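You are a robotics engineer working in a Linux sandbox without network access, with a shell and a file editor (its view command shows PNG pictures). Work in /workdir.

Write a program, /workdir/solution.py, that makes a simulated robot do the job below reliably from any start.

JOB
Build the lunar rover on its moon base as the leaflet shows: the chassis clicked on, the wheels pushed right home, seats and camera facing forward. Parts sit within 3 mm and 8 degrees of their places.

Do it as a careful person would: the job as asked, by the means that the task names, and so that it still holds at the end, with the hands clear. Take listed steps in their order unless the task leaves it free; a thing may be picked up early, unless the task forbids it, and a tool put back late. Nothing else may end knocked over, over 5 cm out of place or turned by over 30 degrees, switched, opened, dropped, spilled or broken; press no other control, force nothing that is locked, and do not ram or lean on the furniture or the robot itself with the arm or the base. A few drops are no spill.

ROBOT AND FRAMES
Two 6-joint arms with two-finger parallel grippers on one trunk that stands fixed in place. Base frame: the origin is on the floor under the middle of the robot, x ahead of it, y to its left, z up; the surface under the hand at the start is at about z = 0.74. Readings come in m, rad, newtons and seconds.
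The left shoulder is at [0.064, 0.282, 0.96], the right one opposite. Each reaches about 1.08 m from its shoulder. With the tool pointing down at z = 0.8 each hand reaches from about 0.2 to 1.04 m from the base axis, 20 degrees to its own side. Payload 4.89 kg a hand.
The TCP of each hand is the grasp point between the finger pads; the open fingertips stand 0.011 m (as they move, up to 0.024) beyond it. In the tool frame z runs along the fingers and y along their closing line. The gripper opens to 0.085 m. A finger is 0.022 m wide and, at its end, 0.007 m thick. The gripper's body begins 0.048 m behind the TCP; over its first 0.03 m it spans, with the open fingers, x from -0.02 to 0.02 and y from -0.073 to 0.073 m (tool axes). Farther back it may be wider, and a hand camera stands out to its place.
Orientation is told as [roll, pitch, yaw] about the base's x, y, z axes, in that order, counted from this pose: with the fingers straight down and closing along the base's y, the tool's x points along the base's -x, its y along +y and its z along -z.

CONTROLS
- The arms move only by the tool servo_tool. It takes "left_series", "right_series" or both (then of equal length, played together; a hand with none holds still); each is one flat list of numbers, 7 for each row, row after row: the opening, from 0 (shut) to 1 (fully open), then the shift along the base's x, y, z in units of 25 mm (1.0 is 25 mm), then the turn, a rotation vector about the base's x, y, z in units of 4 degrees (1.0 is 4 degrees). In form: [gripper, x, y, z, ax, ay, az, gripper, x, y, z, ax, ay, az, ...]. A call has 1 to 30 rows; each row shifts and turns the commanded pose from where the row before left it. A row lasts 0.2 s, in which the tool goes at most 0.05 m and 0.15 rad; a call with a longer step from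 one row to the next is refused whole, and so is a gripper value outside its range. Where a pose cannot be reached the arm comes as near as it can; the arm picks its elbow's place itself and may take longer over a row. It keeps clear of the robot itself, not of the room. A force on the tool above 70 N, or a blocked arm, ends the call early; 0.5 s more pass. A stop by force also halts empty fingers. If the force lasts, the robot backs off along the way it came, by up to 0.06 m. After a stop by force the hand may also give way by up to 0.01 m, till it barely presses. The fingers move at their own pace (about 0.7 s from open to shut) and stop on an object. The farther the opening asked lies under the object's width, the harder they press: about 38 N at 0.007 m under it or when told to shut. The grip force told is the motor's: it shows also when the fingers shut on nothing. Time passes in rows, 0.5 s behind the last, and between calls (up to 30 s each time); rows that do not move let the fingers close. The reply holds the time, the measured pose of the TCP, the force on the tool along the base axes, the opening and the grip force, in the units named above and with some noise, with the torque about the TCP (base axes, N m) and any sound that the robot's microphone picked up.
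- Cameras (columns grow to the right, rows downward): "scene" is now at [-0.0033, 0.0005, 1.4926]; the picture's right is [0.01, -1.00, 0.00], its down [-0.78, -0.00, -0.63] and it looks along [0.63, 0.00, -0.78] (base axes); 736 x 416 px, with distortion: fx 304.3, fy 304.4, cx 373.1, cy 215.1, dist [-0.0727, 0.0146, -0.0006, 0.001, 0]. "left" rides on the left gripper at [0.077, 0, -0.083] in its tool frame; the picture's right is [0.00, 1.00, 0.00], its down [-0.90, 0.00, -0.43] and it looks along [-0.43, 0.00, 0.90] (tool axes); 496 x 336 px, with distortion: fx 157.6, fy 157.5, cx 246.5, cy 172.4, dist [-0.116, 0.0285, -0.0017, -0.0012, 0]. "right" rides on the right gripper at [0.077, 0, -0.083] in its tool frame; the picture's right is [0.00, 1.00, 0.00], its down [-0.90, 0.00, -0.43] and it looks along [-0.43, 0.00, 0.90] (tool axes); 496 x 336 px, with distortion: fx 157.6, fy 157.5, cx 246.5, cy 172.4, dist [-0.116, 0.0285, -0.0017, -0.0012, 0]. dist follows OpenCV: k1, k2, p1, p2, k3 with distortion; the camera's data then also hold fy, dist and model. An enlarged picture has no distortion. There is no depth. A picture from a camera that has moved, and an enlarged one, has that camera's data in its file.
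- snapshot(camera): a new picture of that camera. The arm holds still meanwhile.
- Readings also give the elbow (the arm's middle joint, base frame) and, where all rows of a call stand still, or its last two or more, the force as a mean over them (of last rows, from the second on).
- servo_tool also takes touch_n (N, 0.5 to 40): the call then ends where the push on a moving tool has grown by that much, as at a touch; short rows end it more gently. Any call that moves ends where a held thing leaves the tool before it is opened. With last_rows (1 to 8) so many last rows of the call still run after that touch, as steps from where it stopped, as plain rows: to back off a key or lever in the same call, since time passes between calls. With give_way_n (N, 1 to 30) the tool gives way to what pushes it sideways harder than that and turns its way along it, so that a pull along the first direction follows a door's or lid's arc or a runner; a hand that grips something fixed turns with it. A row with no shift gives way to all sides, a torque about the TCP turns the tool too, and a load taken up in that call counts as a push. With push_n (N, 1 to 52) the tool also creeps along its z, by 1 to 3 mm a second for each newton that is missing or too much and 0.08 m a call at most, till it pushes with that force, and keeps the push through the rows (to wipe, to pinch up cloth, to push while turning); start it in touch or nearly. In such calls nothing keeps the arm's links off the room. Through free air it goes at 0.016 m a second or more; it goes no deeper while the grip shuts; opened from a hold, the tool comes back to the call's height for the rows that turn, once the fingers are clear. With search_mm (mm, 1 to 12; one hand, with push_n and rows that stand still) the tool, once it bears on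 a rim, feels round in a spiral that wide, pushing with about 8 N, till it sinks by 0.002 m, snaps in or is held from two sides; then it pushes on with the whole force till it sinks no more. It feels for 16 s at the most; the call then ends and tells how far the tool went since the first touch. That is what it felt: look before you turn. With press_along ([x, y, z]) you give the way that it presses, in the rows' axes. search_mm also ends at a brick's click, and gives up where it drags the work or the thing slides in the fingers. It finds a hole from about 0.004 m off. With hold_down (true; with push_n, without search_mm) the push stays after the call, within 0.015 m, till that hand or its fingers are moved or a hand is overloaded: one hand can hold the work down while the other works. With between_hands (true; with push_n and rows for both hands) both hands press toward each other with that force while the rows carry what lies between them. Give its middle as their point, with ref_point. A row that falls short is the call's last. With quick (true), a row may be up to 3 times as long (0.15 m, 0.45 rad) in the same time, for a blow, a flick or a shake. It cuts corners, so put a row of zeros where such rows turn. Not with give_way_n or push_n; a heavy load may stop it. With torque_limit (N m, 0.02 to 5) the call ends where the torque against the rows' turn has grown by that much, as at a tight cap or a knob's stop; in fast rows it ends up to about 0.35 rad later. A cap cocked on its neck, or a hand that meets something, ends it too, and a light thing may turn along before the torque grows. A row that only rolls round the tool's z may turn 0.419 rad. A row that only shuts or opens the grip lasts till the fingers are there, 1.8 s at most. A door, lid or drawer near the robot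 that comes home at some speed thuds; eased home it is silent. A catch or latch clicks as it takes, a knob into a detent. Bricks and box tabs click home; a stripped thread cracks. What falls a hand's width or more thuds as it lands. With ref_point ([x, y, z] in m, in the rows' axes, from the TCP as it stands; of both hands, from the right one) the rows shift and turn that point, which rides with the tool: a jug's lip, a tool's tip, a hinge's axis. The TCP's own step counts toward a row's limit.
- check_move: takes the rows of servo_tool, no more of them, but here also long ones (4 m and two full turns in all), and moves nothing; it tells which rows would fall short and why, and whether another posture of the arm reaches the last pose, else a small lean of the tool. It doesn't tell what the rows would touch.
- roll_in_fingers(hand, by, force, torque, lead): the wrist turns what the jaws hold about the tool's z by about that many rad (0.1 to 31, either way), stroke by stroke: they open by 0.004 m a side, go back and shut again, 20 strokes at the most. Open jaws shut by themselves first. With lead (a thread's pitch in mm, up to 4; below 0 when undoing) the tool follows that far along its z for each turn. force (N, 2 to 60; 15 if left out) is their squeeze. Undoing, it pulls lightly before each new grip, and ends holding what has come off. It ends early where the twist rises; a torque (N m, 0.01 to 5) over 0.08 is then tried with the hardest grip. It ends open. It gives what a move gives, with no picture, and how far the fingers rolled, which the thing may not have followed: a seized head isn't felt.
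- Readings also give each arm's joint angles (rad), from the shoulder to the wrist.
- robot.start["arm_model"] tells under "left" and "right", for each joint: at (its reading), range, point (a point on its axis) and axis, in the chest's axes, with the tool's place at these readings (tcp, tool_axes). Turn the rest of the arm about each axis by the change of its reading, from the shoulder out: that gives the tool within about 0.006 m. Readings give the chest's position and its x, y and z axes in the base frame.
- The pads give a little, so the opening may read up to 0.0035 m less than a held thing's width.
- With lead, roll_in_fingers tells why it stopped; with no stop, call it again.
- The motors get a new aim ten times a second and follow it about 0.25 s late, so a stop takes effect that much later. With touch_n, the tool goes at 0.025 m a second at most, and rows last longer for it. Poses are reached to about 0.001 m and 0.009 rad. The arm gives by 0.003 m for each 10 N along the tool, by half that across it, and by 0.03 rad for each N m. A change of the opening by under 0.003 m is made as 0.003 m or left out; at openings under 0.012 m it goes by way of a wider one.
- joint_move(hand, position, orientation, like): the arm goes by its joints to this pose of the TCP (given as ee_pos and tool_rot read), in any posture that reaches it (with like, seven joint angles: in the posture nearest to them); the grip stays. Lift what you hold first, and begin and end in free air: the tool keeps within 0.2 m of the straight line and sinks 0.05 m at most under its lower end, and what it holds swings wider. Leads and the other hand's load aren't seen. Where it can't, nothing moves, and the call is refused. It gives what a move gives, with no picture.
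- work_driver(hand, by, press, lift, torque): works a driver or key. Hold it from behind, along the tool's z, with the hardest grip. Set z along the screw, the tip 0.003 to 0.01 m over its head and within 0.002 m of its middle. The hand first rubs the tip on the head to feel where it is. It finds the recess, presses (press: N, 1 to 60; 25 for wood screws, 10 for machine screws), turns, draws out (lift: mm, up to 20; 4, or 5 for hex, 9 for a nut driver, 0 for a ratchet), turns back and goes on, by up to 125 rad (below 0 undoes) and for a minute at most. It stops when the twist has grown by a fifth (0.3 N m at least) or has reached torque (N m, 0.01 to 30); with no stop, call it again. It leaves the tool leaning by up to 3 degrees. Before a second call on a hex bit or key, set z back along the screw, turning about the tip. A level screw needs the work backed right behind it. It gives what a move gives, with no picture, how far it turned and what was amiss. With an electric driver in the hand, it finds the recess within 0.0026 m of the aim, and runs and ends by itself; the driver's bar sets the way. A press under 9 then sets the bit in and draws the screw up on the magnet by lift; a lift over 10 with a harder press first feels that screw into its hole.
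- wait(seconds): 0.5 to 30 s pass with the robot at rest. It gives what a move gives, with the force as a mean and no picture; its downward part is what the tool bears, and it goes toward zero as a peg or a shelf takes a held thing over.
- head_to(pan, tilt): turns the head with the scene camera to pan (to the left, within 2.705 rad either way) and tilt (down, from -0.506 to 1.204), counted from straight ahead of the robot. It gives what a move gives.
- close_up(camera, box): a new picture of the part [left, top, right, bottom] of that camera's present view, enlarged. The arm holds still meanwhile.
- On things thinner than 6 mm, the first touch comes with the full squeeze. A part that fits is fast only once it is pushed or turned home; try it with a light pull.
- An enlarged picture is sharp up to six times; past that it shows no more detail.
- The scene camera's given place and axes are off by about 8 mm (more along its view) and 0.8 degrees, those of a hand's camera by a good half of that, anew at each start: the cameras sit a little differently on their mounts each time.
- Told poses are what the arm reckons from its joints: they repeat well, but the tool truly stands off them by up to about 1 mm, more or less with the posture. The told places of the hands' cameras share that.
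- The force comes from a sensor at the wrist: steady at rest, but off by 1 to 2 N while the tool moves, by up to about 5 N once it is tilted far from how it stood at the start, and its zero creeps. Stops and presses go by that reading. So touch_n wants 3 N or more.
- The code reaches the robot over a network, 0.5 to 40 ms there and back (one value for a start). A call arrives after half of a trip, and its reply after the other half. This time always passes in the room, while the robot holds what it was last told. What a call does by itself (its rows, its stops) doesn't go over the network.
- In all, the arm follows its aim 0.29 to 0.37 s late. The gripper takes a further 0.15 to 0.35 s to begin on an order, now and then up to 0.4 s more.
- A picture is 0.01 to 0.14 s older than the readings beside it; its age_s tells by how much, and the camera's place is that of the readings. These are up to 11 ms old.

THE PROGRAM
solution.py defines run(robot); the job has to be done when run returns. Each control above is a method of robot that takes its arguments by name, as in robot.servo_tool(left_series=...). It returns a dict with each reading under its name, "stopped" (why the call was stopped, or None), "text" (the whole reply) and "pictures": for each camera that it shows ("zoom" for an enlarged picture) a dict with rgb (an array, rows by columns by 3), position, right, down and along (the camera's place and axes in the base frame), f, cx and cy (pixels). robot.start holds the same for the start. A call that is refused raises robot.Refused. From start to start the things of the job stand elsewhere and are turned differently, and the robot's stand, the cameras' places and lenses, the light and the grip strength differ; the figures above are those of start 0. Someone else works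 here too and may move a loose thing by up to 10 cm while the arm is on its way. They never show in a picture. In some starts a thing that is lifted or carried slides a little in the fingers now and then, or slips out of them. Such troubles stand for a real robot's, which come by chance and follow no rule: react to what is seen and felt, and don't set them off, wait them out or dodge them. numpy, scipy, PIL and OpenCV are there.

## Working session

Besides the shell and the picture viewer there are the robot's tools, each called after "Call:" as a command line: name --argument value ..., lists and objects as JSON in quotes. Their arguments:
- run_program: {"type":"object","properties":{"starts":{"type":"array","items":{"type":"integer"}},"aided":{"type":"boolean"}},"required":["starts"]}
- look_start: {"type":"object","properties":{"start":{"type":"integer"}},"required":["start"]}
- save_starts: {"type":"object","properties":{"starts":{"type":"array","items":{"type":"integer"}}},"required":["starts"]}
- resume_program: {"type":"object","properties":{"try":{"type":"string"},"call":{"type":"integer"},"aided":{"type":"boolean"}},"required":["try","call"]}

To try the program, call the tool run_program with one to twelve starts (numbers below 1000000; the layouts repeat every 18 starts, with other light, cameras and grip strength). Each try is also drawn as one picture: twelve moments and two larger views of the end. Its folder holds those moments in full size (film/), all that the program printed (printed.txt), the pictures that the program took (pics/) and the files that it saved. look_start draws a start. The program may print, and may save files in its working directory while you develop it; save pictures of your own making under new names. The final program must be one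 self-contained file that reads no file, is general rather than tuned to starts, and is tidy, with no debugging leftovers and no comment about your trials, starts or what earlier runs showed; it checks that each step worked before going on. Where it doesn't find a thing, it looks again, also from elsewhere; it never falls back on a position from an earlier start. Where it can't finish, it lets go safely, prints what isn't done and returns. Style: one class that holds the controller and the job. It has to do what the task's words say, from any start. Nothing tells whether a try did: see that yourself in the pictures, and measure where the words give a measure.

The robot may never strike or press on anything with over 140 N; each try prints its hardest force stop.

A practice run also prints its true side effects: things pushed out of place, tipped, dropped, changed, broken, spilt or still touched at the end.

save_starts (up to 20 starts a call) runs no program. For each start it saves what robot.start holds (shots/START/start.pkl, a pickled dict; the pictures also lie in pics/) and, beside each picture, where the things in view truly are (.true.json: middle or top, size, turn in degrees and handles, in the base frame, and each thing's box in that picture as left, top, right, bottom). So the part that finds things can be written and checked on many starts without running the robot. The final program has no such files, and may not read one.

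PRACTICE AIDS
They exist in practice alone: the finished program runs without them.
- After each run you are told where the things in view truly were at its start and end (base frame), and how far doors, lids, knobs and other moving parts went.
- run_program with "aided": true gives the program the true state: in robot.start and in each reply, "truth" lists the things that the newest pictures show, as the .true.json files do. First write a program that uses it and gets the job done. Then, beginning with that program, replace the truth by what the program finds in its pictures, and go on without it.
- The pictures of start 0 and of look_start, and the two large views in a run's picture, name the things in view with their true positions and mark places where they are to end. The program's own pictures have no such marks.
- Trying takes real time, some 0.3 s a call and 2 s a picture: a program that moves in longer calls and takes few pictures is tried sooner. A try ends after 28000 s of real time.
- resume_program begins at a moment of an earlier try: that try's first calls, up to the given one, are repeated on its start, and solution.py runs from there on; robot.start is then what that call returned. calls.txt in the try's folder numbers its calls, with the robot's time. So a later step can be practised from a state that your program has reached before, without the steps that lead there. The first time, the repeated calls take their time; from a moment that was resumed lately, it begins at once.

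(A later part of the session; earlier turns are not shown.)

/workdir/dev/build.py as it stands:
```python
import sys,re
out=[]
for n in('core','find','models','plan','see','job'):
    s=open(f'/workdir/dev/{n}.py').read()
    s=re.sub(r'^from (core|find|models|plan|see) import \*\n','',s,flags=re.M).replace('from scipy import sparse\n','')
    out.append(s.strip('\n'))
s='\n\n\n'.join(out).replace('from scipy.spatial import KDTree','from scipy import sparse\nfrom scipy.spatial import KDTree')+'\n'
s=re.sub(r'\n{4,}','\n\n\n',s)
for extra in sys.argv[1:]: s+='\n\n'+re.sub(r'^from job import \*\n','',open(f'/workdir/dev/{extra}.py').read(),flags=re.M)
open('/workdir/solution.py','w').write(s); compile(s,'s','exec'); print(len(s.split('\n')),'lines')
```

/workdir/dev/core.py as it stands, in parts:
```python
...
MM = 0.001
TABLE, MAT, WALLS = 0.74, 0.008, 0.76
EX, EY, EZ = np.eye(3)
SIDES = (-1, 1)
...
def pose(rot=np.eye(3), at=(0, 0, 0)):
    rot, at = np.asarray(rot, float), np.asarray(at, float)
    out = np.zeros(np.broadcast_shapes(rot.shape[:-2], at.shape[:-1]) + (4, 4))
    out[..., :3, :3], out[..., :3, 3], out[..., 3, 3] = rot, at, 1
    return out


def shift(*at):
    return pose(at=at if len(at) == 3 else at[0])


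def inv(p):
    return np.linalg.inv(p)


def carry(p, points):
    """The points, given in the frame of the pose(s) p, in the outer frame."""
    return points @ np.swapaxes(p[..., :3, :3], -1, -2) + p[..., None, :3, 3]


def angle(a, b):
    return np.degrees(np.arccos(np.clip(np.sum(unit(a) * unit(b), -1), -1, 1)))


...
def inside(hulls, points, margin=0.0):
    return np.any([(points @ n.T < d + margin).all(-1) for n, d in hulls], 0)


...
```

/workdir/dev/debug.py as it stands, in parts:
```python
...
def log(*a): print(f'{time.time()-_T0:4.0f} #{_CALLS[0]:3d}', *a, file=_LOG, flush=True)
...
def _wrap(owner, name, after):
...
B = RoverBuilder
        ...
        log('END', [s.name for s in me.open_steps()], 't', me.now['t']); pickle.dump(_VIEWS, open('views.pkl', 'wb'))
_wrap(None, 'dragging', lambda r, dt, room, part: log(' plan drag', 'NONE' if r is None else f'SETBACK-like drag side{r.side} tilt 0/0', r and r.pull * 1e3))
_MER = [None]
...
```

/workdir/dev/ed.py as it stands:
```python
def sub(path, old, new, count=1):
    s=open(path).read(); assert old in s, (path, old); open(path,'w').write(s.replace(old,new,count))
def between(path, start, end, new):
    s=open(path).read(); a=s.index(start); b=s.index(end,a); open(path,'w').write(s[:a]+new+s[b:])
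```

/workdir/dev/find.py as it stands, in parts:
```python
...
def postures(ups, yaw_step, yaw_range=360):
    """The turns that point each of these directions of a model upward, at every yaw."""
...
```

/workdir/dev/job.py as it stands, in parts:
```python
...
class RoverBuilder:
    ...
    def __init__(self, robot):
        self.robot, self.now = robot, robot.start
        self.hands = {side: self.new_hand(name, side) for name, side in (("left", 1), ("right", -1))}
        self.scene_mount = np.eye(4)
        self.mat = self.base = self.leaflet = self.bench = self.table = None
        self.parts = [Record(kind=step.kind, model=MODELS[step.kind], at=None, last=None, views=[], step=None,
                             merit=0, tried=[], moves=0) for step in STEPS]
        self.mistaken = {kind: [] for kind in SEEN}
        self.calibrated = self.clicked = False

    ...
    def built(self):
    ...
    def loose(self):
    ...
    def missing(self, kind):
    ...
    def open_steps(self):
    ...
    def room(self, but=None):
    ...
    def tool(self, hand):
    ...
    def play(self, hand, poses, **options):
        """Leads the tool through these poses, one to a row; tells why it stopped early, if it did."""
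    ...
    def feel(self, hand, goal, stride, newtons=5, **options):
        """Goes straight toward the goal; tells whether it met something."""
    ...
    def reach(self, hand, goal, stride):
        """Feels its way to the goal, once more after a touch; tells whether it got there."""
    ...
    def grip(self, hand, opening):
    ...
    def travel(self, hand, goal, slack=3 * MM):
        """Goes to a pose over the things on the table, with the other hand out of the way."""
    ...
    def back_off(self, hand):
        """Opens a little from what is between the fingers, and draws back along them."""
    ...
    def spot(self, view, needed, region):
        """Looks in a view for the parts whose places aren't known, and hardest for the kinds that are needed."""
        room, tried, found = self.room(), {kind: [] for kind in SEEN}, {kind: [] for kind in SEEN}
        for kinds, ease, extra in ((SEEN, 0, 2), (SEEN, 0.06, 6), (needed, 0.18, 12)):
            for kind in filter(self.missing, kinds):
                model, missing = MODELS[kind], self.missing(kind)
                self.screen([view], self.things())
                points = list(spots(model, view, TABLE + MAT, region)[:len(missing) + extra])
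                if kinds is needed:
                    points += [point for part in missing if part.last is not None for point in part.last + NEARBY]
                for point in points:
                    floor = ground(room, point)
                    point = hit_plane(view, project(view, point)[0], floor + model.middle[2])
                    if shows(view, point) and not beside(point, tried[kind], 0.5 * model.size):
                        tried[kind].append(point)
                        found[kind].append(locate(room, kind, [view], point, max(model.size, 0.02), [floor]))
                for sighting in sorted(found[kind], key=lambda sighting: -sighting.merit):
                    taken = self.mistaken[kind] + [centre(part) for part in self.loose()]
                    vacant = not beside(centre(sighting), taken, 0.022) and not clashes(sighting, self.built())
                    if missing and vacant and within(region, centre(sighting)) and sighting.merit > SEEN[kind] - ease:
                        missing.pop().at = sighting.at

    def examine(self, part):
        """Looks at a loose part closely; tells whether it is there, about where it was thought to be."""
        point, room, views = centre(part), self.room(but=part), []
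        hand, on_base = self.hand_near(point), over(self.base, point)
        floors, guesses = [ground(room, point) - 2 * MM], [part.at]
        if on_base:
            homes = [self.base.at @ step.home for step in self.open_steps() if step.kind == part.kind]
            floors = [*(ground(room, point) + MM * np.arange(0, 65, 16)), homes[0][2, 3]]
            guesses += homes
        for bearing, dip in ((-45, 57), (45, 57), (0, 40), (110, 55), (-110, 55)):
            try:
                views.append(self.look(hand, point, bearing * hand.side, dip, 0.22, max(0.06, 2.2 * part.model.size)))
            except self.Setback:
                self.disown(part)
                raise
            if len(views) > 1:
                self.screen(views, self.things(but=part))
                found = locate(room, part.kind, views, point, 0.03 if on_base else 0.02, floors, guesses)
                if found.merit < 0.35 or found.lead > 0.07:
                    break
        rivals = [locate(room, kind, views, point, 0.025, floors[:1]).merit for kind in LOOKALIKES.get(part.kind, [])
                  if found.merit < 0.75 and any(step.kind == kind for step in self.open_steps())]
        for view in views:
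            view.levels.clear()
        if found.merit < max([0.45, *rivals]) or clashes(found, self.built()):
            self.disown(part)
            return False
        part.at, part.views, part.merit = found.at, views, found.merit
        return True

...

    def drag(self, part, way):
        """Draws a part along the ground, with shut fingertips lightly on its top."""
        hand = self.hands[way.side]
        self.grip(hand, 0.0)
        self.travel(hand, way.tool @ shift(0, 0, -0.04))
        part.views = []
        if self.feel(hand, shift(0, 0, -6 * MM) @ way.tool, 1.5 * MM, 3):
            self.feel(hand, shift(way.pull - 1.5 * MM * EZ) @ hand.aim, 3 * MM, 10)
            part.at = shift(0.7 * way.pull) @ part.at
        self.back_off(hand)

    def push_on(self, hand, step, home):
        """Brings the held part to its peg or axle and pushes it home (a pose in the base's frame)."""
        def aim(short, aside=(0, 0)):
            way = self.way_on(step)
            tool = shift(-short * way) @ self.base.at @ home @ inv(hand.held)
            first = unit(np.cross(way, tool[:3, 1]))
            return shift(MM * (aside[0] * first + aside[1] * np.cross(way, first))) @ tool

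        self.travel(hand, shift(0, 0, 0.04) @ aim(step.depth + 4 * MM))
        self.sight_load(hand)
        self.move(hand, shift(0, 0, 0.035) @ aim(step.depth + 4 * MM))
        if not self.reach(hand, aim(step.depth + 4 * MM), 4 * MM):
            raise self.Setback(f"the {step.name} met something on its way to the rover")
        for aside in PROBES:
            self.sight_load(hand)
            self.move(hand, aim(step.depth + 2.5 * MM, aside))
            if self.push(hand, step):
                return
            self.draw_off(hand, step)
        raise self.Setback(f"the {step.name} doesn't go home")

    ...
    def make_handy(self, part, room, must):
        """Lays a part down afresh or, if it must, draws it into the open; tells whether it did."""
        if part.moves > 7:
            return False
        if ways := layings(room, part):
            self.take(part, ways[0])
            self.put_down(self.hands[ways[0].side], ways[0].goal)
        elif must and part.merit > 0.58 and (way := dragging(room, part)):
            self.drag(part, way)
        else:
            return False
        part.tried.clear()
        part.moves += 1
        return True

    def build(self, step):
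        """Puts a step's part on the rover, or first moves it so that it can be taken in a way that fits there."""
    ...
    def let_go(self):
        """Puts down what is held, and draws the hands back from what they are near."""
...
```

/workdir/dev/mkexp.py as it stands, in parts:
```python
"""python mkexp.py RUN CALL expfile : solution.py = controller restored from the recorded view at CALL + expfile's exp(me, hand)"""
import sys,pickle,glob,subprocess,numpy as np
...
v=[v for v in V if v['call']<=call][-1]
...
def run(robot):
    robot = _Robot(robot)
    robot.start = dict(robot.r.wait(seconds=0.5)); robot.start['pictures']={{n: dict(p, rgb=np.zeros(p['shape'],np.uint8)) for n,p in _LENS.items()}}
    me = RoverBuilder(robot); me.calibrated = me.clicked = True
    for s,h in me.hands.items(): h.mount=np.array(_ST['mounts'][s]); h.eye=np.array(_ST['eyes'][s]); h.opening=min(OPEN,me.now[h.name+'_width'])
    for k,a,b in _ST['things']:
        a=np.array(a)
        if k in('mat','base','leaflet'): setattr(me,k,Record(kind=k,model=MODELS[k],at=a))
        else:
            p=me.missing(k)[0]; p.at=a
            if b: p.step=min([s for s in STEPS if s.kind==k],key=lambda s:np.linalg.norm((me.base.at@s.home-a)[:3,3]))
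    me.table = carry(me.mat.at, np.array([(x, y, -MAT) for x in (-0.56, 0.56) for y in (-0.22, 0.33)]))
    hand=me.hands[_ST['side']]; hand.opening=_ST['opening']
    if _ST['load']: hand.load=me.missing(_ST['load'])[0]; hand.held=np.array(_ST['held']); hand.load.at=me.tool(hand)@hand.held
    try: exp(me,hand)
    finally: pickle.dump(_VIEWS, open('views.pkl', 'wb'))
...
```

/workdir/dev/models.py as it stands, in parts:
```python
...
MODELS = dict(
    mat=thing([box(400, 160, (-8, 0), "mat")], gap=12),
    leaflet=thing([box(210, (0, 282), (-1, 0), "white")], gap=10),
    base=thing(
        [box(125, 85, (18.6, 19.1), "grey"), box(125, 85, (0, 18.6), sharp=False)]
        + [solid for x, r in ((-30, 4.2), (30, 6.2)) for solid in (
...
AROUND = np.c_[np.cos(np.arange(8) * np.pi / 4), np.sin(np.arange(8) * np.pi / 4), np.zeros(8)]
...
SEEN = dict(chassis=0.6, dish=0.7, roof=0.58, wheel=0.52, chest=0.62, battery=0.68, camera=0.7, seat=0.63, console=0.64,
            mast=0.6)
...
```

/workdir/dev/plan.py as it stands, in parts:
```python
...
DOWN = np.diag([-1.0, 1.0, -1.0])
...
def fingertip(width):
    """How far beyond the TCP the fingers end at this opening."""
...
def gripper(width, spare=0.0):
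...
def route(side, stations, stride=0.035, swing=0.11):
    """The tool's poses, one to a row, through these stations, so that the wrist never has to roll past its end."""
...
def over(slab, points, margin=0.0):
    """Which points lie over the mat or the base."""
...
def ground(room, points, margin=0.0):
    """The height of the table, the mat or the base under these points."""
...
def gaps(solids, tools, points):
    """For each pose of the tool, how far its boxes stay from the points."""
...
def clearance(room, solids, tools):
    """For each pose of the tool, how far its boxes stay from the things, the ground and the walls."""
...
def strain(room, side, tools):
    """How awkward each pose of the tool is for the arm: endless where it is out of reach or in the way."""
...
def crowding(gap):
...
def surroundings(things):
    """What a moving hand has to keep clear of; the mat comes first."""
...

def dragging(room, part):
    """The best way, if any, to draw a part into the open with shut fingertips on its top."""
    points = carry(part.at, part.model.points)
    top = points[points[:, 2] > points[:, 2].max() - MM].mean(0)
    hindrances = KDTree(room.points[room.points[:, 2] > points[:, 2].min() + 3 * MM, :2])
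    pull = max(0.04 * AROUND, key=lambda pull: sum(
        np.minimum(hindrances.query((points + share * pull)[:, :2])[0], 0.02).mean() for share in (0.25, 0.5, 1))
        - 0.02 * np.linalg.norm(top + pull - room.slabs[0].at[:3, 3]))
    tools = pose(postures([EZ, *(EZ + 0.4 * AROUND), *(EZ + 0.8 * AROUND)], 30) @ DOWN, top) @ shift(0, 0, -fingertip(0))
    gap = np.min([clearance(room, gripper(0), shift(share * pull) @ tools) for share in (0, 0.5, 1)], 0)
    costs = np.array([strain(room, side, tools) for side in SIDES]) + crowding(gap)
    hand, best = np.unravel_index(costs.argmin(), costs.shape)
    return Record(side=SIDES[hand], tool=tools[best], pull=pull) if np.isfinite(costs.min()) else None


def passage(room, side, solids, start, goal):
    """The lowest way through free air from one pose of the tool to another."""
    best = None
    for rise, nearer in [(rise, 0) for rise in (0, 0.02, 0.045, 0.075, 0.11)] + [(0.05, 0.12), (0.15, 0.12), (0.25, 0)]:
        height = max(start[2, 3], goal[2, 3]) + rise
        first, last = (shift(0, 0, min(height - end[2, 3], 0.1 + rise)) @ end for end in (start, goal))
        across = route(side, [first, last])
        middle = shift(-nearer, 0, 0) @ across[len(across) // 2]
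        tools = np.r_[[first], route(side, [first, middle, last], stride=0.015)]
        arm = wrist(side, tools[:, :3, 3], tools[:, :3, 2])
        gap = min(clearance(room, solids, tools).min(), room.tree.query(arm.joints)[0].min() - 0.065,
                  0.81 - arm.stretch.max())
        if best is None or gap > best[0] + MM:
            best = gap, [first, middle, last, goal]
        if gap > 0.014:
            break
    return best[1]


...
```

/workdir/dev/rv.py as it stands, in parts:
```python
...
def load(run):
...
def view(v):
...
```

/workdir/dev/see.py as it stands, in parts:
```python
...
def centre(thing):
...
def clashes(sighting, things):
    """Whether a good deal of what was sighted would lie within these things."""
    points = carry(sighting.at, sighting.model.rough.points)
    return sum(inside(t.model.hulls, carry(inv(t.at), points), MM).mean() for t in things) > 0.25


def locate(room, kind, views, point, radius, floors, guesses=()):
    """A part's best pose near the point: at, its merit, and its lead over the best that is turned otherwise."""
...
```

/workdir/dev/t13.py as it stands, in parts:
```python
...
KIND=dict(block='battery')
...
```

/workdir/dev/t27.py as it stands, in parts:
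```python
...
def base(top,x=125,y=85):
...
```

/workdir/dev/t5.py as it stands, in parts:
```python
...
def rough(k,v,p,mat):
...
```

```bash
cd /workdir/dev; cat > /tmp/e.py <<'E'
from ed import *
between('plan.py','def dragging(room, part):','def passage(','''def nudges(room, part):
    """The ways to push a part toward the open with shut fingertips, the best first."""
    points, found = carry(part.at, part.model.points), []
    middle, low = points.mean(0), points[:, 2].min()
    hindrances = KDTree(room.points[room.points[:, 2] > low + 3 * MM, :2])
    for heading in postures([EZ], 15):
        way = heading[:, 0]
        spaces = [np.minimum(hindrances.query((points + far * way)[:, :2])[0], 0.03) for far in (0, 0.01, 0.02, 0.04)]
        if np.min(spaces) < min(spaces[0].min(), 0.01) - 1.5 * MM:
            continue
        behind = middle + (((points - middle) @ way).min() - 0.014) * way
        turns = heading @ postures([EZ, *(EZ + 0.4 * AROUND), *(EZ + 0.8 * AROUND)], 90) @ DOWN
        tools = pose(turns, np.r_[behind[:2], low + 7 * MM]) @ shift(0, 0, -fingertip(0))
        gap = np.min([clearance(room, gripper(0), shift(far * way) @ tools) for far in (0, 0.025, 0.045)], 0)
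        costs = np.array([strain(room, side, tools) for side in SIDES]) - 400 * np.mean(spaces)
        costs += crowding(np.minimum(gap, gaps(gripper(0), tools, points)))
        costs += 20 * np.linalg.norm(middle + 0.04 * way - room.slabs[0].at[:3, 3])
        hand, best = np.unravel_index(costs.argmin(), costs.shape)
        if np.isfinite(costs.min()):
            found.append(Record(cost=costs.min(), side=SIDES[hand], tool=tools[best], way=way))
    return sorted(found, key=lambda nudge: nudge.cost)


''')
between('job.py','    def drag(self, part, way):','    def push_on(','''    def nudge(self, part, way):
        """Pushes a part gently along the ground with shut fingertips."""
        hand = self.hands[way.side]
        self.grip(hand, 0.0)
        self.travel(hand, way.tool @ shift(0, 0, -0.05))
        part.views = []
        if self.reach(hand, way.tool, 3 * MM) and not self.feel(hand, shift(way.push) @ way.tool, 3 * MM):
            part.at = shift(0.8 * way.push) @ part.at
        self.back_off(hand)

''')
sub('plan.py','tool=tools[best], way=way))','tool=tools[best], push=0.045 * way))')
sub('job.py','''        elif must and part.merit > 0.58 and (way := dragging(room, part)):
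            self.drag(part, way)''','''        elif must and part.merit > 0.58 and (ways := nudges(room, part)):
            self.nudge(part, ways[0])''')
sub('job.py','if it must, draws it into the open','if it must, pushes it into the open')
sub('see.py','for t in things) > 0.25','for t in things) > 0.35')
sub('job.py','merit=0, tried=[], moves=0)','merit=0, bar=0, tried=[], moves=0)')
sub('job.py','''                        missing.pop().at = sighting.at
''','''                        part = missing.pop()
                        part.at, part.bar = sighting.at, SEEN[kind] - 0.08 if kinds is needed else 0
''')
sub('job.py','found.merit < max([0.45, *rivals])','found.merit < max([0.45, part.bar, *rivals])')
sub('job.py','part.at, part.views, part.merit = found.at, views, found.merit','part.at, part.views, part.merit, part.bar = found.at, views, found.merit, 0')
sub('debug.py',"""_wrap(None, 'dragging', lambda r, dt, room, part: log(' plan drag', 'NONE' if r is None else f'SETBACK-like drag side{r.side} tilt 0/0', r and r.pull * 1e3))""",
"""_wrap(None, 'nudges', lambda r, dt, room, part: log(' plan nudge', f'SETBACK-like nudge side{r[0].side} tilt 0/0 {r[0].push * 1e3}' if r else 'NONE', f'{dt:.1f}s'))""")
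sub('mkexp.py','''    me.table = carry(me.mat.at, np.array([(x, y, -MAT) for x in (-0.56, 0.56) for y in (-0.22, 0.33)]))
''','''    me.table = me.bench = carry(me.mat.at, np.array([(x, y, -MAT) for x in (-0.56, 0.56) for y in (-0.22, 0.33)])); me.mat.woodwork=np.zeros((0,3))
''')
E
PYTHONPATH=. python /tmp/e.py; cat > /tmp/a.py <<'E'
from rv import *
import time
np.set_printoptions(precision=3,suppress=True)
for run,calls,kind in (('029_start175',(442,444),'camera'),('026_start120',(566,568),'console'),('026_start120',(613,615),'console'),('026_start120',(675,677),'console'),('026_start118',(795,797),'dish')):
    V=load(run); cs=np.array([v['call'] for v in V]); i=np.abs(cs-calls[1]).argmin(); vs=V[i-1:i+1]
    things=[Record(kind=k,model=MODELS[k],at=a) for k,a,_ in vs[1]['things']]; part=next(t for t in things if t.kind==kind); rest=[t for t in things if t is not part]; room=surroundings(rest)
    views=[view(v) for v in vs]
    for w in views: w.screens=w.hand+[(t.model,t.at) for t in rest if t.kind!='mat']
    f=locate(room,kind,views,centre(part),.03,[ground(room,centre(part))+k*.016 for k in range(3)],[part.at]); part.at=f.at
    t=time.time(); N=nudges(room,part); B=inv(things[1].at)
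    print(run,kind,round(f.merit,2),carry(B,centre(part)[None])[0]*1e3,len(N),round(time.time()-t,1))
    for n in N[:3]: print('   ',round(n.cost,1),n.side,B[:3,:3]@n.push*1e3,(B@n.tool@shift(0,0,fingertip(0)))[:3,3]*1e3,angle(n.tool[:3,2],-EZ).round())
E
PYTHONPATH=.:$PYTHONPATH python /tmp/a.py
```

```text
029_start175 camera 0.73 [-161.022   28.067   10.515] 7 0.3
    -7.7 1 [-11.2   -43.584   0.   ] [-155.093   57.17     7.087] 0.0
    -7.7 1 [-22.099 -39.2     0.   ] [-148.455   51.374    7.087] 0.0
    -7.6 1 [  0.462 -44.998   0.   ] [-163.75    59.824    7.087] 0.0
026_start120 console 0.87 [  2.015 -43.731  35.592] 0 0.4
026_start120 console 0.46 [66.515 41.592 56.197] 0 0.8
026_start120 console 0.47 [64.529 36.259 43.095] 0 1.0
026_start118 dish 0.5 [265.745 -11.707  -1.429] 0 0.1
```

```bash
cd /workdir/dev; cat > e4.py <<'E'
def dragging(room, part):
    points = carry(part.at, part.model.points)
    top = points[points[:, 2] > points[:, 2].max() - MM].mean(0)
    hindrances = KDTree(room.points[room.points[:, 2] > points[:, 2].min() + 3 * MM, :2])
    pull = max(0.04 * AROUND, key=lambda pull: sum(
        np.minimum(hindrances.query((points + share * pull)[:, :2])[0], 0.02).mean() for share in (0.25, 0.5, 1))
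        - 0.02 * np.linalg.norm(top + pull - room.slabs[0].at[:3, 3]))
    tools = pose(postures([EZ, *(EZ + 0.4 * AROUND), *(EZ + 0.8 * AROUND)], 30) @ DOWN, top) @ shift(0, 0, -fingertip(0))
    gap = np.min([clearance(room, gripper(0), shift(share * pull) @ tools) for share in (0, 0.5, 1)], 0)
    costs = np.array([strain(room, side, tools) for side in SIDES]) + crowding(gap)
    hand, best = np.unravel_index(costs.argmin(), costs.shape)
    return Record(side=SIDES[hand], tool=tools[best], pull=pull) if np.isfinite(costs.min()) else None
def exp(me,hand):
    part=next(p for p in me.loose() if p.kind==KIND)
    def show(tag): print(tag, np.round((inv(me.base.at)@me.tool(hand)@shift(0,0,fingertip(hand.opening)))[:3,3]*1e3,1), 'F', me.now[hand.name+'_ft_force'], me.now['stopped'])
    def where():
        ok=me.examine(part); print(ok, part.at is not None and np.round(carry(inv(me.base.at),centre(part)[None])[0]*1e3,1), part.at is not None and np.round(part.at[2,:3],2)); return ok
    where()
    for N in (2,5):
        way=dragging(me.room(but=part),part); hand=me.hands[way.side]
        me.grip(hand,0.0); me.travel(hand, way.tool@shift(0,0,-.04))
        me.feel(hand, shift(0,0,-6*MM)@way.tool,1.5*MM,3); show('touch')
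        me.play(hand,[hand.aim]*3,push_n=N,press_along=[0,0,-1]); show('press')
        for k in range(3):
            me.play(hand,route(hand.side,[hand.aim,shift(way.pull/3)@hand.aim],3*MM),push_n=N,press_along=[0,0,-1]); show('pull')
        old=part.at; me.back_off(hand); part.at=shift(.4*way.pull)@old
        if not where(): return
        if np.linalg.norm((part.at-old)[:3,3])>.01: return
    ways=nudges(me.room(but=part),part)
    if ways: me.nudge(part,ways[0]); where()
E
(echo "KIND='camera'"; cat e4.py) > e5.py; python mkexp.py 029_start175 444 e5
```

```text
1897 lines
```

Call:
resume_program --try "029_start175" --call 444 --aided true

```text
start 175: the program ran to its end; ended at 856 s after 47 calls; force stops 0; side effects: none; picture: runs/030_start175/film.png
truly, at the start (base frame, m): moon base middle [0.632, 0.05, 0.772], turned -90.0 degrees; rover wheel middle [0.497, -0.149, 0.772], turned -90.0 degrees; rover wheel middle [0.557, -0.149, 0.772], turned -90.0 degrees; rover wheel middle [0.497, -0.249, 0.772], turned -90.0 degrees; rover wheel middle [0.557, -0.249, 0.772], turned -90.0 degrees; rover seat middle [0.567, 0.4, 0.767], turned -82.0 degrees; rover seat middle [0.496, 0.36, 0.767], turned 88.0 degrees; control console middle [0.503, 0.319, 0.763], turned 170.0 degrees; sample chest middle [0.568, 0.449, 0.758], turned 37.0 degrees; rover camera middle [0.576, 0.221, 0.767], turned -4.0 degrees; battery block middle [0.443, 0.058, 0.761], turned -98.0 degrees; solar roof middle [0.756, -0.22, 0.755], turned -160.0 degrees; aerial mast middle [0.75, -0.14, 0.784], turned -73.0 degrees; aerial dish middle [0.613, -0.27, 0.763], turned -149.0 degrees; rover chassis middle [0.672, 0.32, 0.76], turned -87.0 degrees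; rover board middle [0.612, 0.05, 0.748], turned -90.0 degrees
truly, at the end (base frame, m): moon base middle [0.632, 0.05, 0.772], turned -90.0 degrees; rover wheel middle [0.675, 0.114, 0.793], turned -90.0 degrees; rover wheel middle [0.588, 0.114, 0.793], turned -90.0 degrees; rover wheel middle [0.675, -0.014, 0.793], turned -90.0 degrees; rover wheel middle [0.588, -0.014, 0.793], turned -90.0 degrees; rover seat middle [0.646, 0.041, 0.819], turned -90.0 degrees; rover seat middle [0.617, 0.041, 0.819], turned -91.0 degrees; control console middle [0.631, 0.072, 0.815], turned -90.0 degrees; sample chest middle [0.631, 0.105, 0.81], turned -90.0 degrees; rover camera middle [0.625, 0.224, 0.758], turned 129.0 degrees; battery block middle [0.443, 0.058, 0.761], turned -97.0 degrees; solar roof middle [0.756, -0.22, 0.755], turned -160.0 degrees; aerial mast middle [0.75, -0.14, 0.784], turned -73.0 degrees; aerial dish middle [0.613, -0.27, 0.763], turned -149.0 degrees; rover chassis middle [0.632, 0.05, 0.8], turned -90.0 degrees; rover board middle [0.612, 0.05, 0.748], turned -90.0 degrees
True [-161.    28.1   10.3] [-0.01 -1.   -0.02]
touch [-166.6   27.3   19.7] F [0.2, -0.2, 1.2] stopped in row 29 (left hand): the force on the tool changed by as much as was asked; the commanded pose now lies on the row's line, as far along as the tool got
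press [-166.6   27.4   19.7] F [-0.2, -0.2, 3.3] None
pull [-175.5   18.4   19.9] F [2.1, -0.7, 3.1] None
pull [-185.4    8.6   18.6] F [0.2, -0.3, 0.2] None
pull [-194.8   -0.9   15.1] F [1.0, 0.0, -1.0] None
True [-161.1   28.    10.4] [-0.01 -1.   -0.02]
touch [-166.2   27.    19.7] F [0.0, -0.5, 1.3] stopped in row 29 (left hand): the force on the tool changed by as much as was asked; the commanded pose now lies on the row's line, as far along as the tool got
press [-166.2   27.    19.7] F [-1.1, -0.1, 5.6] None
pull [-174.8   18.5   20. ] F [2.1, -1.3, 5.2] None
pull [-184.9    8.1   16.8] F [0.1, -0.3, 0.2] None
pull [-194.2   -2.1    8. ] F [0.6, -1.0, 0.5] None
True [-160.9   28.    10.5] [-0.01 -1.   -0.02]
True [-174.    -7.7   10.6] [-0.01 -1.   -0.01]
```

```bash
cd /workdir/dev; (echo "KIND='console'"; cat e4.py) > e5.py; python mkexp.py 026_start120 568 e5
```

```text
1897 lines
```

Call:
resume_program --try "026_start120" --call 568 --aided true

```text
start 120: the program ran to its end; ended at 1075 s after 20 calls; force stops 0; side effects: none; picture: runs/031_start120/film.png
truly, at the start (base frame, m): moon base middle [0.732, 0.094, 0.772], turned 170.0 degrees; rover wheel middle [0.597, -0.149, 0.772], turned -90.0 degrees; rover wheel middle [0.657, -0.149, 0.772], turned -90.0 degrees; rover wheel middle [0.597, -0.249, 0.772], turned -90.0 degrees; rover wheel middle [0.657, -0.249, 0.772], turned -90.0 degrees; rover seat middle [0.637, 0.474, 0.752], turned 172.0 degrees; rover seat middle [0.584, 0.449, 0.767], turned -165.0 degrees; control console middle [0.696, 0.31, 0.763], turned -55.0 degrees; sample chest middle [0.57, 0.342, 0.758], turned 149.0 degrees; rover camera middle [0.651, 0.246, 0.767], turned -84.0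 degrees; battery block middle [0.565, 0.244, 0.763], turned 176.0 degrees; solar roof middle [0.689, -0.07, 0.755], turned -130.0 degrees; aerial mast middle [0.538, -0.328, 0.776], turned -172.0 degrees; aerial dish middle [0.836, -0.223, 0.763], turned 154.0 degrees; rover chassis middle [0.781, 0.417, 0.76], turned -173.0 degrees; rover board middle [0.712, 0.05, 0.748], turned -90.0 degrees
truly, at the end (base frame, m): moon base middle [0.732, 0.093, 0.772], turned 170.0 degrees; rover wheel middle [0.661, 0.061, 0.793], turned 169.0 degrees; rover wheel middle [0.803, 0.124, 0.793], turned -10.0 degrees; rover wheel middle [0.677, 0.147, 0.793], turned -10.0 degrees; rover wheel middle [0.787, 0.039, 0.793], turned -10.0 degrees; rover seat middle [0.72, 0.08, 0.819], turned 170.0 degrees; rover seat middle [0.726, 0.109, 0.819], turned 170.0 degrees; control console middle [0.736, 0.169, 0.783], turned -163.0 degrees; sample chest middle [0.57, 0.342, 0.758], turned 149.0 degrees; rover camera middle [0.651, 0.246, 0.767], turned -84.0 degrees; battery block middle [0.565, 0.244, 0.763], turned 176.0 degrees; solar roof middle [0.689, -0.07, 0.755], turned -130.0 degrees; aerial mast middle [0.538, -0.328, 0.776], turned -172.0 degrees; aerial dish middle [0.836, -0.223, 0.763], turned 154.0 degrees; rover chassis middle [0.732, 0.093, 0.8], turned 170.0 degrees; rover board middle [0.712, 0.05, 0.748], turned -90.0 degrees
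True [  2.3 -43.4  35.9] [-0.  0.  1.]
touch [  0.4 -46.5  50.9] F [1.1, -1.1, 0.2] stopped in row 29 (left hand): the force on the tool changed by as much as was asked; the commanded pose now lies on the row's line, as far along as the tool got
press [  0.3 -46.7  50.9] F [0.5, -1.2, 4.5] None
pull [  3.1 -60.   50.9] F [1.6, -1.4, 2.3] None
pull [  5.8 -73.   51. ] F [1.4, -1.7, 3.3] None
pull [  7.8 -86.2  51.5] F [1.2, -0.8, -0.5] None
True [  9.3 -75.5  35.8] [-0.    0.01  1.  ]
```

```bash
cd /workdir/dev; cat > /tmp/e.py <<'E'
from ed import *
between('plan.py','def nudges(room, part):','def passage(','''def nudges(room, part):
    """The ways to slide a part toward the open, the best first: with shut fingertips behind it or on its top.

    Only on the smooth base does a part follow the fingertips on its top.
    """
    points, found = carry(part.at, part.model.points), []
    middle, low = points.mean(0), points[:, 2].min()
    top = points[points[:, 2] > points[:, 2].max() - MM].mean(0)
    hindrances = KDTree(room.points[room.points[:, 2] > low + 3 * MM, :2])
    for heading, on_top in itertools.product(postures([EZ], 15), {False, bool(over(room.slabs[-1], middle))}):
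        way = heading[:, 0]
        spaces = [np.minimum(hindrances.query((points + far * way)[:, :2])[0], 0.03) for far in (0, 0.01, 0.02, 0.04)]
        if np.min(spaces) < min(spaces[0].min(), 0.01) - 1.5 * MM:
            continue
        behind = np.r_[(middle + (((points - middle) @ way).min() - 0.014) * way)[:2], low + 7 * MM]
        turns = heading @ postures([EZ, *(EZ + 0.4 * AROUND), *(EZ + 0.8 * AROUND)], 90) @ DOWN
        tools = pose(turns, top if on_top else behind) @ shift(0, 0, -fingertip(0))
        gap = np.min([clearance(room, gripper(0), shift(far * way) @ tools) for far in (0, 0.025, 0.045)], 0)
        costs = np.array([strain(room, side, tools) for side in SIDES]) + crowding(gap) - 400 * np.mean(spaces)
        costs += 2 if on_top else crowding(gaps(gripper(0), tools, points))
        costs += 20 * np.linalg.norm(middle + 0.04 * way - room.slabs[0].at[:3, 3])
        hand, best = np.unravel_index(costs.argmin(), costs.shape)
        if np.isfinite(costs.min()):
            found.append(Record(cost=costs.min(), side=SIDES[hand], tool=tools[best], slide=0.045 * way, on_top=on_top))
    return sorted(found, key=lambda way: way.cost)


''')
between('job.py','    def nudge(self, part, way):','    def push_on(','''    def nudge(self, part, way):
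        """Slides a part gently along the ground with shut fingertips."""
        hand = self.hands[way.side]
        self.grip(hand, 0.0)
        self.travel(hand, way.tool @ shift(0, 0, -0.05))
        part.at, part.views = shift(0.6 * way.slide) @ part.at, []
        if way.on_top and self.feel(hand, shift(0, 0, -6 * MM) @ way.tool, 1.5 * MM, 3):
            slide = route(hand.side, [hand.aim, shift(way.slide) @ hand.aim], 3 * MM)
            self.play(hand, np.r_[[hand.aim] * 3, slide], push_n=2.5, press_along=[0, 0, -1])
        elif not way.on_top and self.reach(hand, way.tool, 3 * MM):
            self.feel(hand, shift(way.slide) @ way.tool, 3 * MM)
        self.back_off(hand)

''')
sub('job.py','if it must, pushes it into the open','if it must, slides it into the open')
sub('debug.py','{r[0].push * 1e3}','{r[0].slide * 1e3} {r[0].on_top}')
E
PYTHONPATH=. python /tmp/e.py; sed -i 's/n.push/n.slide/; s/angle(n.tool\[:3,2\],-EZ).round()/angle(n.tool[:3,2],-EZ).round(),n.on_top/' /tmp/a.py; PYTHONPATH=.:$PYTHONPATH python /tmp/a.py
cat > e6.py <<'E'
def exp(me,hand):
    me.mistaken={k:[] for k in SEEN}
    for k in range(6):
        step=me.open_steps()[0]
        if step.kind!=KIND: break
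        try: me.build(step)
        except me.Setback as e: log('SETBACK',e); me.let_go()
    print([s.name for s in me.open_steps()])
E
(echo "KIND='console'"; cat e6.py) > e5.py; python mkexp.py 026_start120 568 e5
```

```text
029_start175 camera 0.73 [-161.022   28.067   10.515] 7 0.3
    -7.7 1 [-11.2   -43.584   0.   ] [-155.093   57.17     7.087] 0.0 False
    -7.7 1 [-22.099 -39.2     0.   ] [-148.455   51.374    7.087] 0.0 False
    -7.6 1 [  0.462 -44.998   0.   ] [-163.75    59.824    7.087] 0.0 False
026_start120 console 0.87 [  2.015 -43.731  35.592] 8 0.7
    -4.8 1 [  7.735 -44.33    0.   ] [ -0.057 -45.079  50.351] 22.0 True
    -4.8 1 [-15.466 -42.259   0.   ] [ -0.057 -45.079  50.351] 0.0 True
    -4.8 1 [ -4.002 -44.822   0.   ] [ -0.057 -45.079  50.351] 22.0 True
026_start120 console 0.46 [66.515 41.592 56.197] 22 1.4
    -0.8 1 [-7.726 44.332 -0.   ] [58.167 47.015 75.762] 0.0 True
    -0.7 1 [ 4.011 44.821 -0.   ] [58.167 47.015 75.762] 0.0 True
    -0.6 1 [-18.937  40.822  -0.   ] [58.167 47.015 75.762] 0.0 True
026_start120 console 0.47 [64.529 36.259 43.095] 0 1.6
026_start118 dish 0.5 [265.745 -11.707  -1.429] 0 0.1
1882 lines
```

Call:
resume_program --try "026_start120" --call 568 --aided true

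```text
start 120: the program ran to its end; ended at 1121 s after 47 calls; force stops 0; side effects: none; picture: runs/032_start120/film.png
truly, at the start (base frame, m): moon base middle [0.732, 0.094, 0.772], turned 170.0 degrees; rover wheel middle [0.597, -0.149, 0.772], turned -90.0 degrees; rover wheel middle [0.657, -0.149, 0.772], turned -90.0 degrees; rover wheel middle [0.597, -0.249, 0.772], turned -90.0 degrees; rover wheel middle [0.657, -0.249, 0.772], turned -90.0 degrees; rover seat middle [0.637, 0.474, 0.752], turned 172.0 degrees; rover seat middle [0.584, 0.449, 0.767], turned -165.0 degrees; control console middle [0.696, 0.31, 0.763], turned -55.0 degrees; sample chest middle [0.57, 0.342, 0.758], turned 149.0 degrees; rover camera middle [0.651, 0.246, 0.767], turned -84.0 degrees; battery block middle [0.565, 0.244, 0.763], turned 176.0 degrees; solar roof middle [0.689, -0.07, 0.755], turned -130.0 degrees; aerial mast middle [0.538, -0.328, 0.776], turned -172.0 degrees; aerial dish middle [0.836, -0.223, 0.763], turned 154.0 degrees; rover chassis middle [0.781, 0.417, 0.76], turned -173.0 degrees; rover board middle [0.712, 0.05, 0.748], turned -90.0 degrees
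truly, at the end (base frame, m): moon base middle [0.732, 0.093, 0.772], turned 170.0 degrees; rover wheel middle [0.661, 0.062, 0.793], turned 169.0 degrees; rover wheel middle [0.803, 0.124, 0.793], turned -10.0 degrees; rover wheel middle [0.677, 0.147, 0.793], turned -10.0 degrees; rover wheel middle [0.787, 0.039, 0.793], turned -10.0 degrees; rover seat middle [0.72, 0.08, 0.819], turned 170.0 degrees; rover seat middle [0.726, 0.109, 0.819], turned 170.0 degrees; control console middle [0.754, 0.089, 0.815], turned 171.0 degrees; sample chest middle [0.57, 0.342, 0.758], turned 149.0 degrees; rover camera middle [0.651, 0.246, 0.767], turned -84.0 degrees; battery block middle [0.565, 0.244, 0.763], turned 176.0 degrees; solar roof middle [0.689, -0.07, 0.755], turned -130.0 degrees; aerial mast middle [0.538, -0.328, 0.776], turned -172.0 degrees; aerial dish middle [0.836, -0.223, 0.763], turned 154.0 degrees; rover chassis middle [0.732, 0.093, 0.8], turned 170.0 degrees; rover board middle [0.712, 0.05, 0.748], turned -90.0 degrees
['chest', 'camera', 'battery', 'roof', 'mast', 'dish']
```

```bash
cd /workdir/dev; cat > /tmp/e.py <<'E'
from ed import *
sub('job.py','''        if found.merit < max([0.45, part.bar, *rivals]) or clashes(found, self.built()):''','''        certain = [other for other in self.parts if other is not part and (other.step or other.views)]
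        if found.merit < max([0.45, part.bar, *rivals]) or clashes(found, certain):''')
E
PYTHONPATH=. python /tmp/e.py; cat > /tmp/a.py <<'E'
from rv import *
np.set_printoptions(precision=3,suppress=True)
V=load('029_start162'); vs=[v for v in V if 387<v['call']<=393]
things=[Record(kind=k,model=MODELS[k],at=a,b=b) for k,a,b in vs[1]['things']]; part=next(t for t in things if t.kind=='seat' and not t.b); rest=[t for t in things if t is not part]; room=surroundings(rest)
views=[view(v) for v in vs]
for w in views: w.screens=w.hand+[(t.model,t.at) for t in rest if t.kind!='mat']
f=locate(room,'seat',views,centre(part),.02,[.746],[part.at]); roof=next(t for t in rest if t.kind=='roof')
pts=carry(f.at,f.model.rough.points); print(f.merit,inside(roof.model.hulls,carry(inv(roof.at),pts),MM).mean())
E
PYTHONPATH=.:$PYTHONPATH python /tmp/a.py; (echo "KIND='camera'"; cat e6.py) > e5.py; python mkexp.py 029_start175 444 e5
```

```text
0.4419137901153933 0.36633663366336633
1883 lines
```

Call:
resume_program --try "029_start175" --call 444 --aided true

```text
start 175: the program ran to its end; ended at 884 s after 64 calls; force stops 0; side effects: none; picture: runs/033_start175/film.png
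truly, at the start (base frame, m): moon base middle [0.632, 0.05, 0.772], turned -90.0 degrees; rover wheel middle [0.497, -0.149, 0.772], turned -90.0 degrees; rover wheel middle [0.557, -0.149, 0.772], turned -90.0 degrees; rover wheel middle [0.497, -0.249, 0.772], turned -90.0 degrees; rover wheel middle [0.557, -0.249, 0.772], turned -90.0 degrees; rover seat middle [0.567, 0.4, 0.767], turned -82.0 degrees; rover seat middle [0.496, 0.36, 0.767], turned 88.0 degrees; control console middle [0.503, 0.319, 0.763], turned 170.0 degrees; sample chest middle [0.568, 0.449, 0.758], turned 37.0 degrees; rover camera middle [0.576, 0.221, 0.767], turned -4.0 degrees; battery block middle [0.443, 0.058, 0.761], turned -98.0 degrees; solar roof middle [0.756, -0.22, 0.755], turned -160.0 degrees; aerial mast middle [0.75, -0.14, 0.784], turned -73.0 degrees; aerial dish middle [0.613, -0.27, 0.763], turned -149.0 degrees; rover chassis middle [0.672, 0.32, 0.76], turned -87.0 degrees; rover board middle [0.612, 0.05, 0.748], turned -90.0 degrees
truly, at the end (base frame, m): moon base middle [0.632, 0.05, 0.772], turned -90.0 degrees; rover wheel middle [0.675, 0.114, 0.793], turned -90.0 degrees; rover wheel middle [0.588, 0.114, 0.793], turned -90.0 degrees; rover wheel middle [0.675, -0.014, 0.793], turned -90.0 degrees; rover wheel middle [0.588, -0.014, 0.793], turned -90.0 degrees; rover seat middle [0.646, 0.041, 0.819], turned -90.0 degrees; rover seat middle [0.617, 0.041, 0.819], turned -91.0 degrees; control console middle [0.632, 0.072, 0.815], turned -90.0 degrees; sample chest middle [0.631, 0.105, 0.81], turned -90.0 degrees; rover camera middle [0.632, 0.142, 0.819], turned -91.0 degrees; battery block middle [0.443, 0.058, 0.761], turned -97.0 degrees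; solar roof middle [0.756, -0.22, 0.755], turned -160.0 degrees; aerial mast middle [0.75, -0.14, 0.784], turned -73.0 degrees; aerial dish middle [0.613, -0.27, 0.763], turned -149.0 degrees; rover chassis middle [0.632, 0.05, 0.8], turned -90.0 degrees; rover board middle [0.612, 0.05, 0.748], turned -90.0 degrees
['battery', 'roof', 'mast', 'dish']
```

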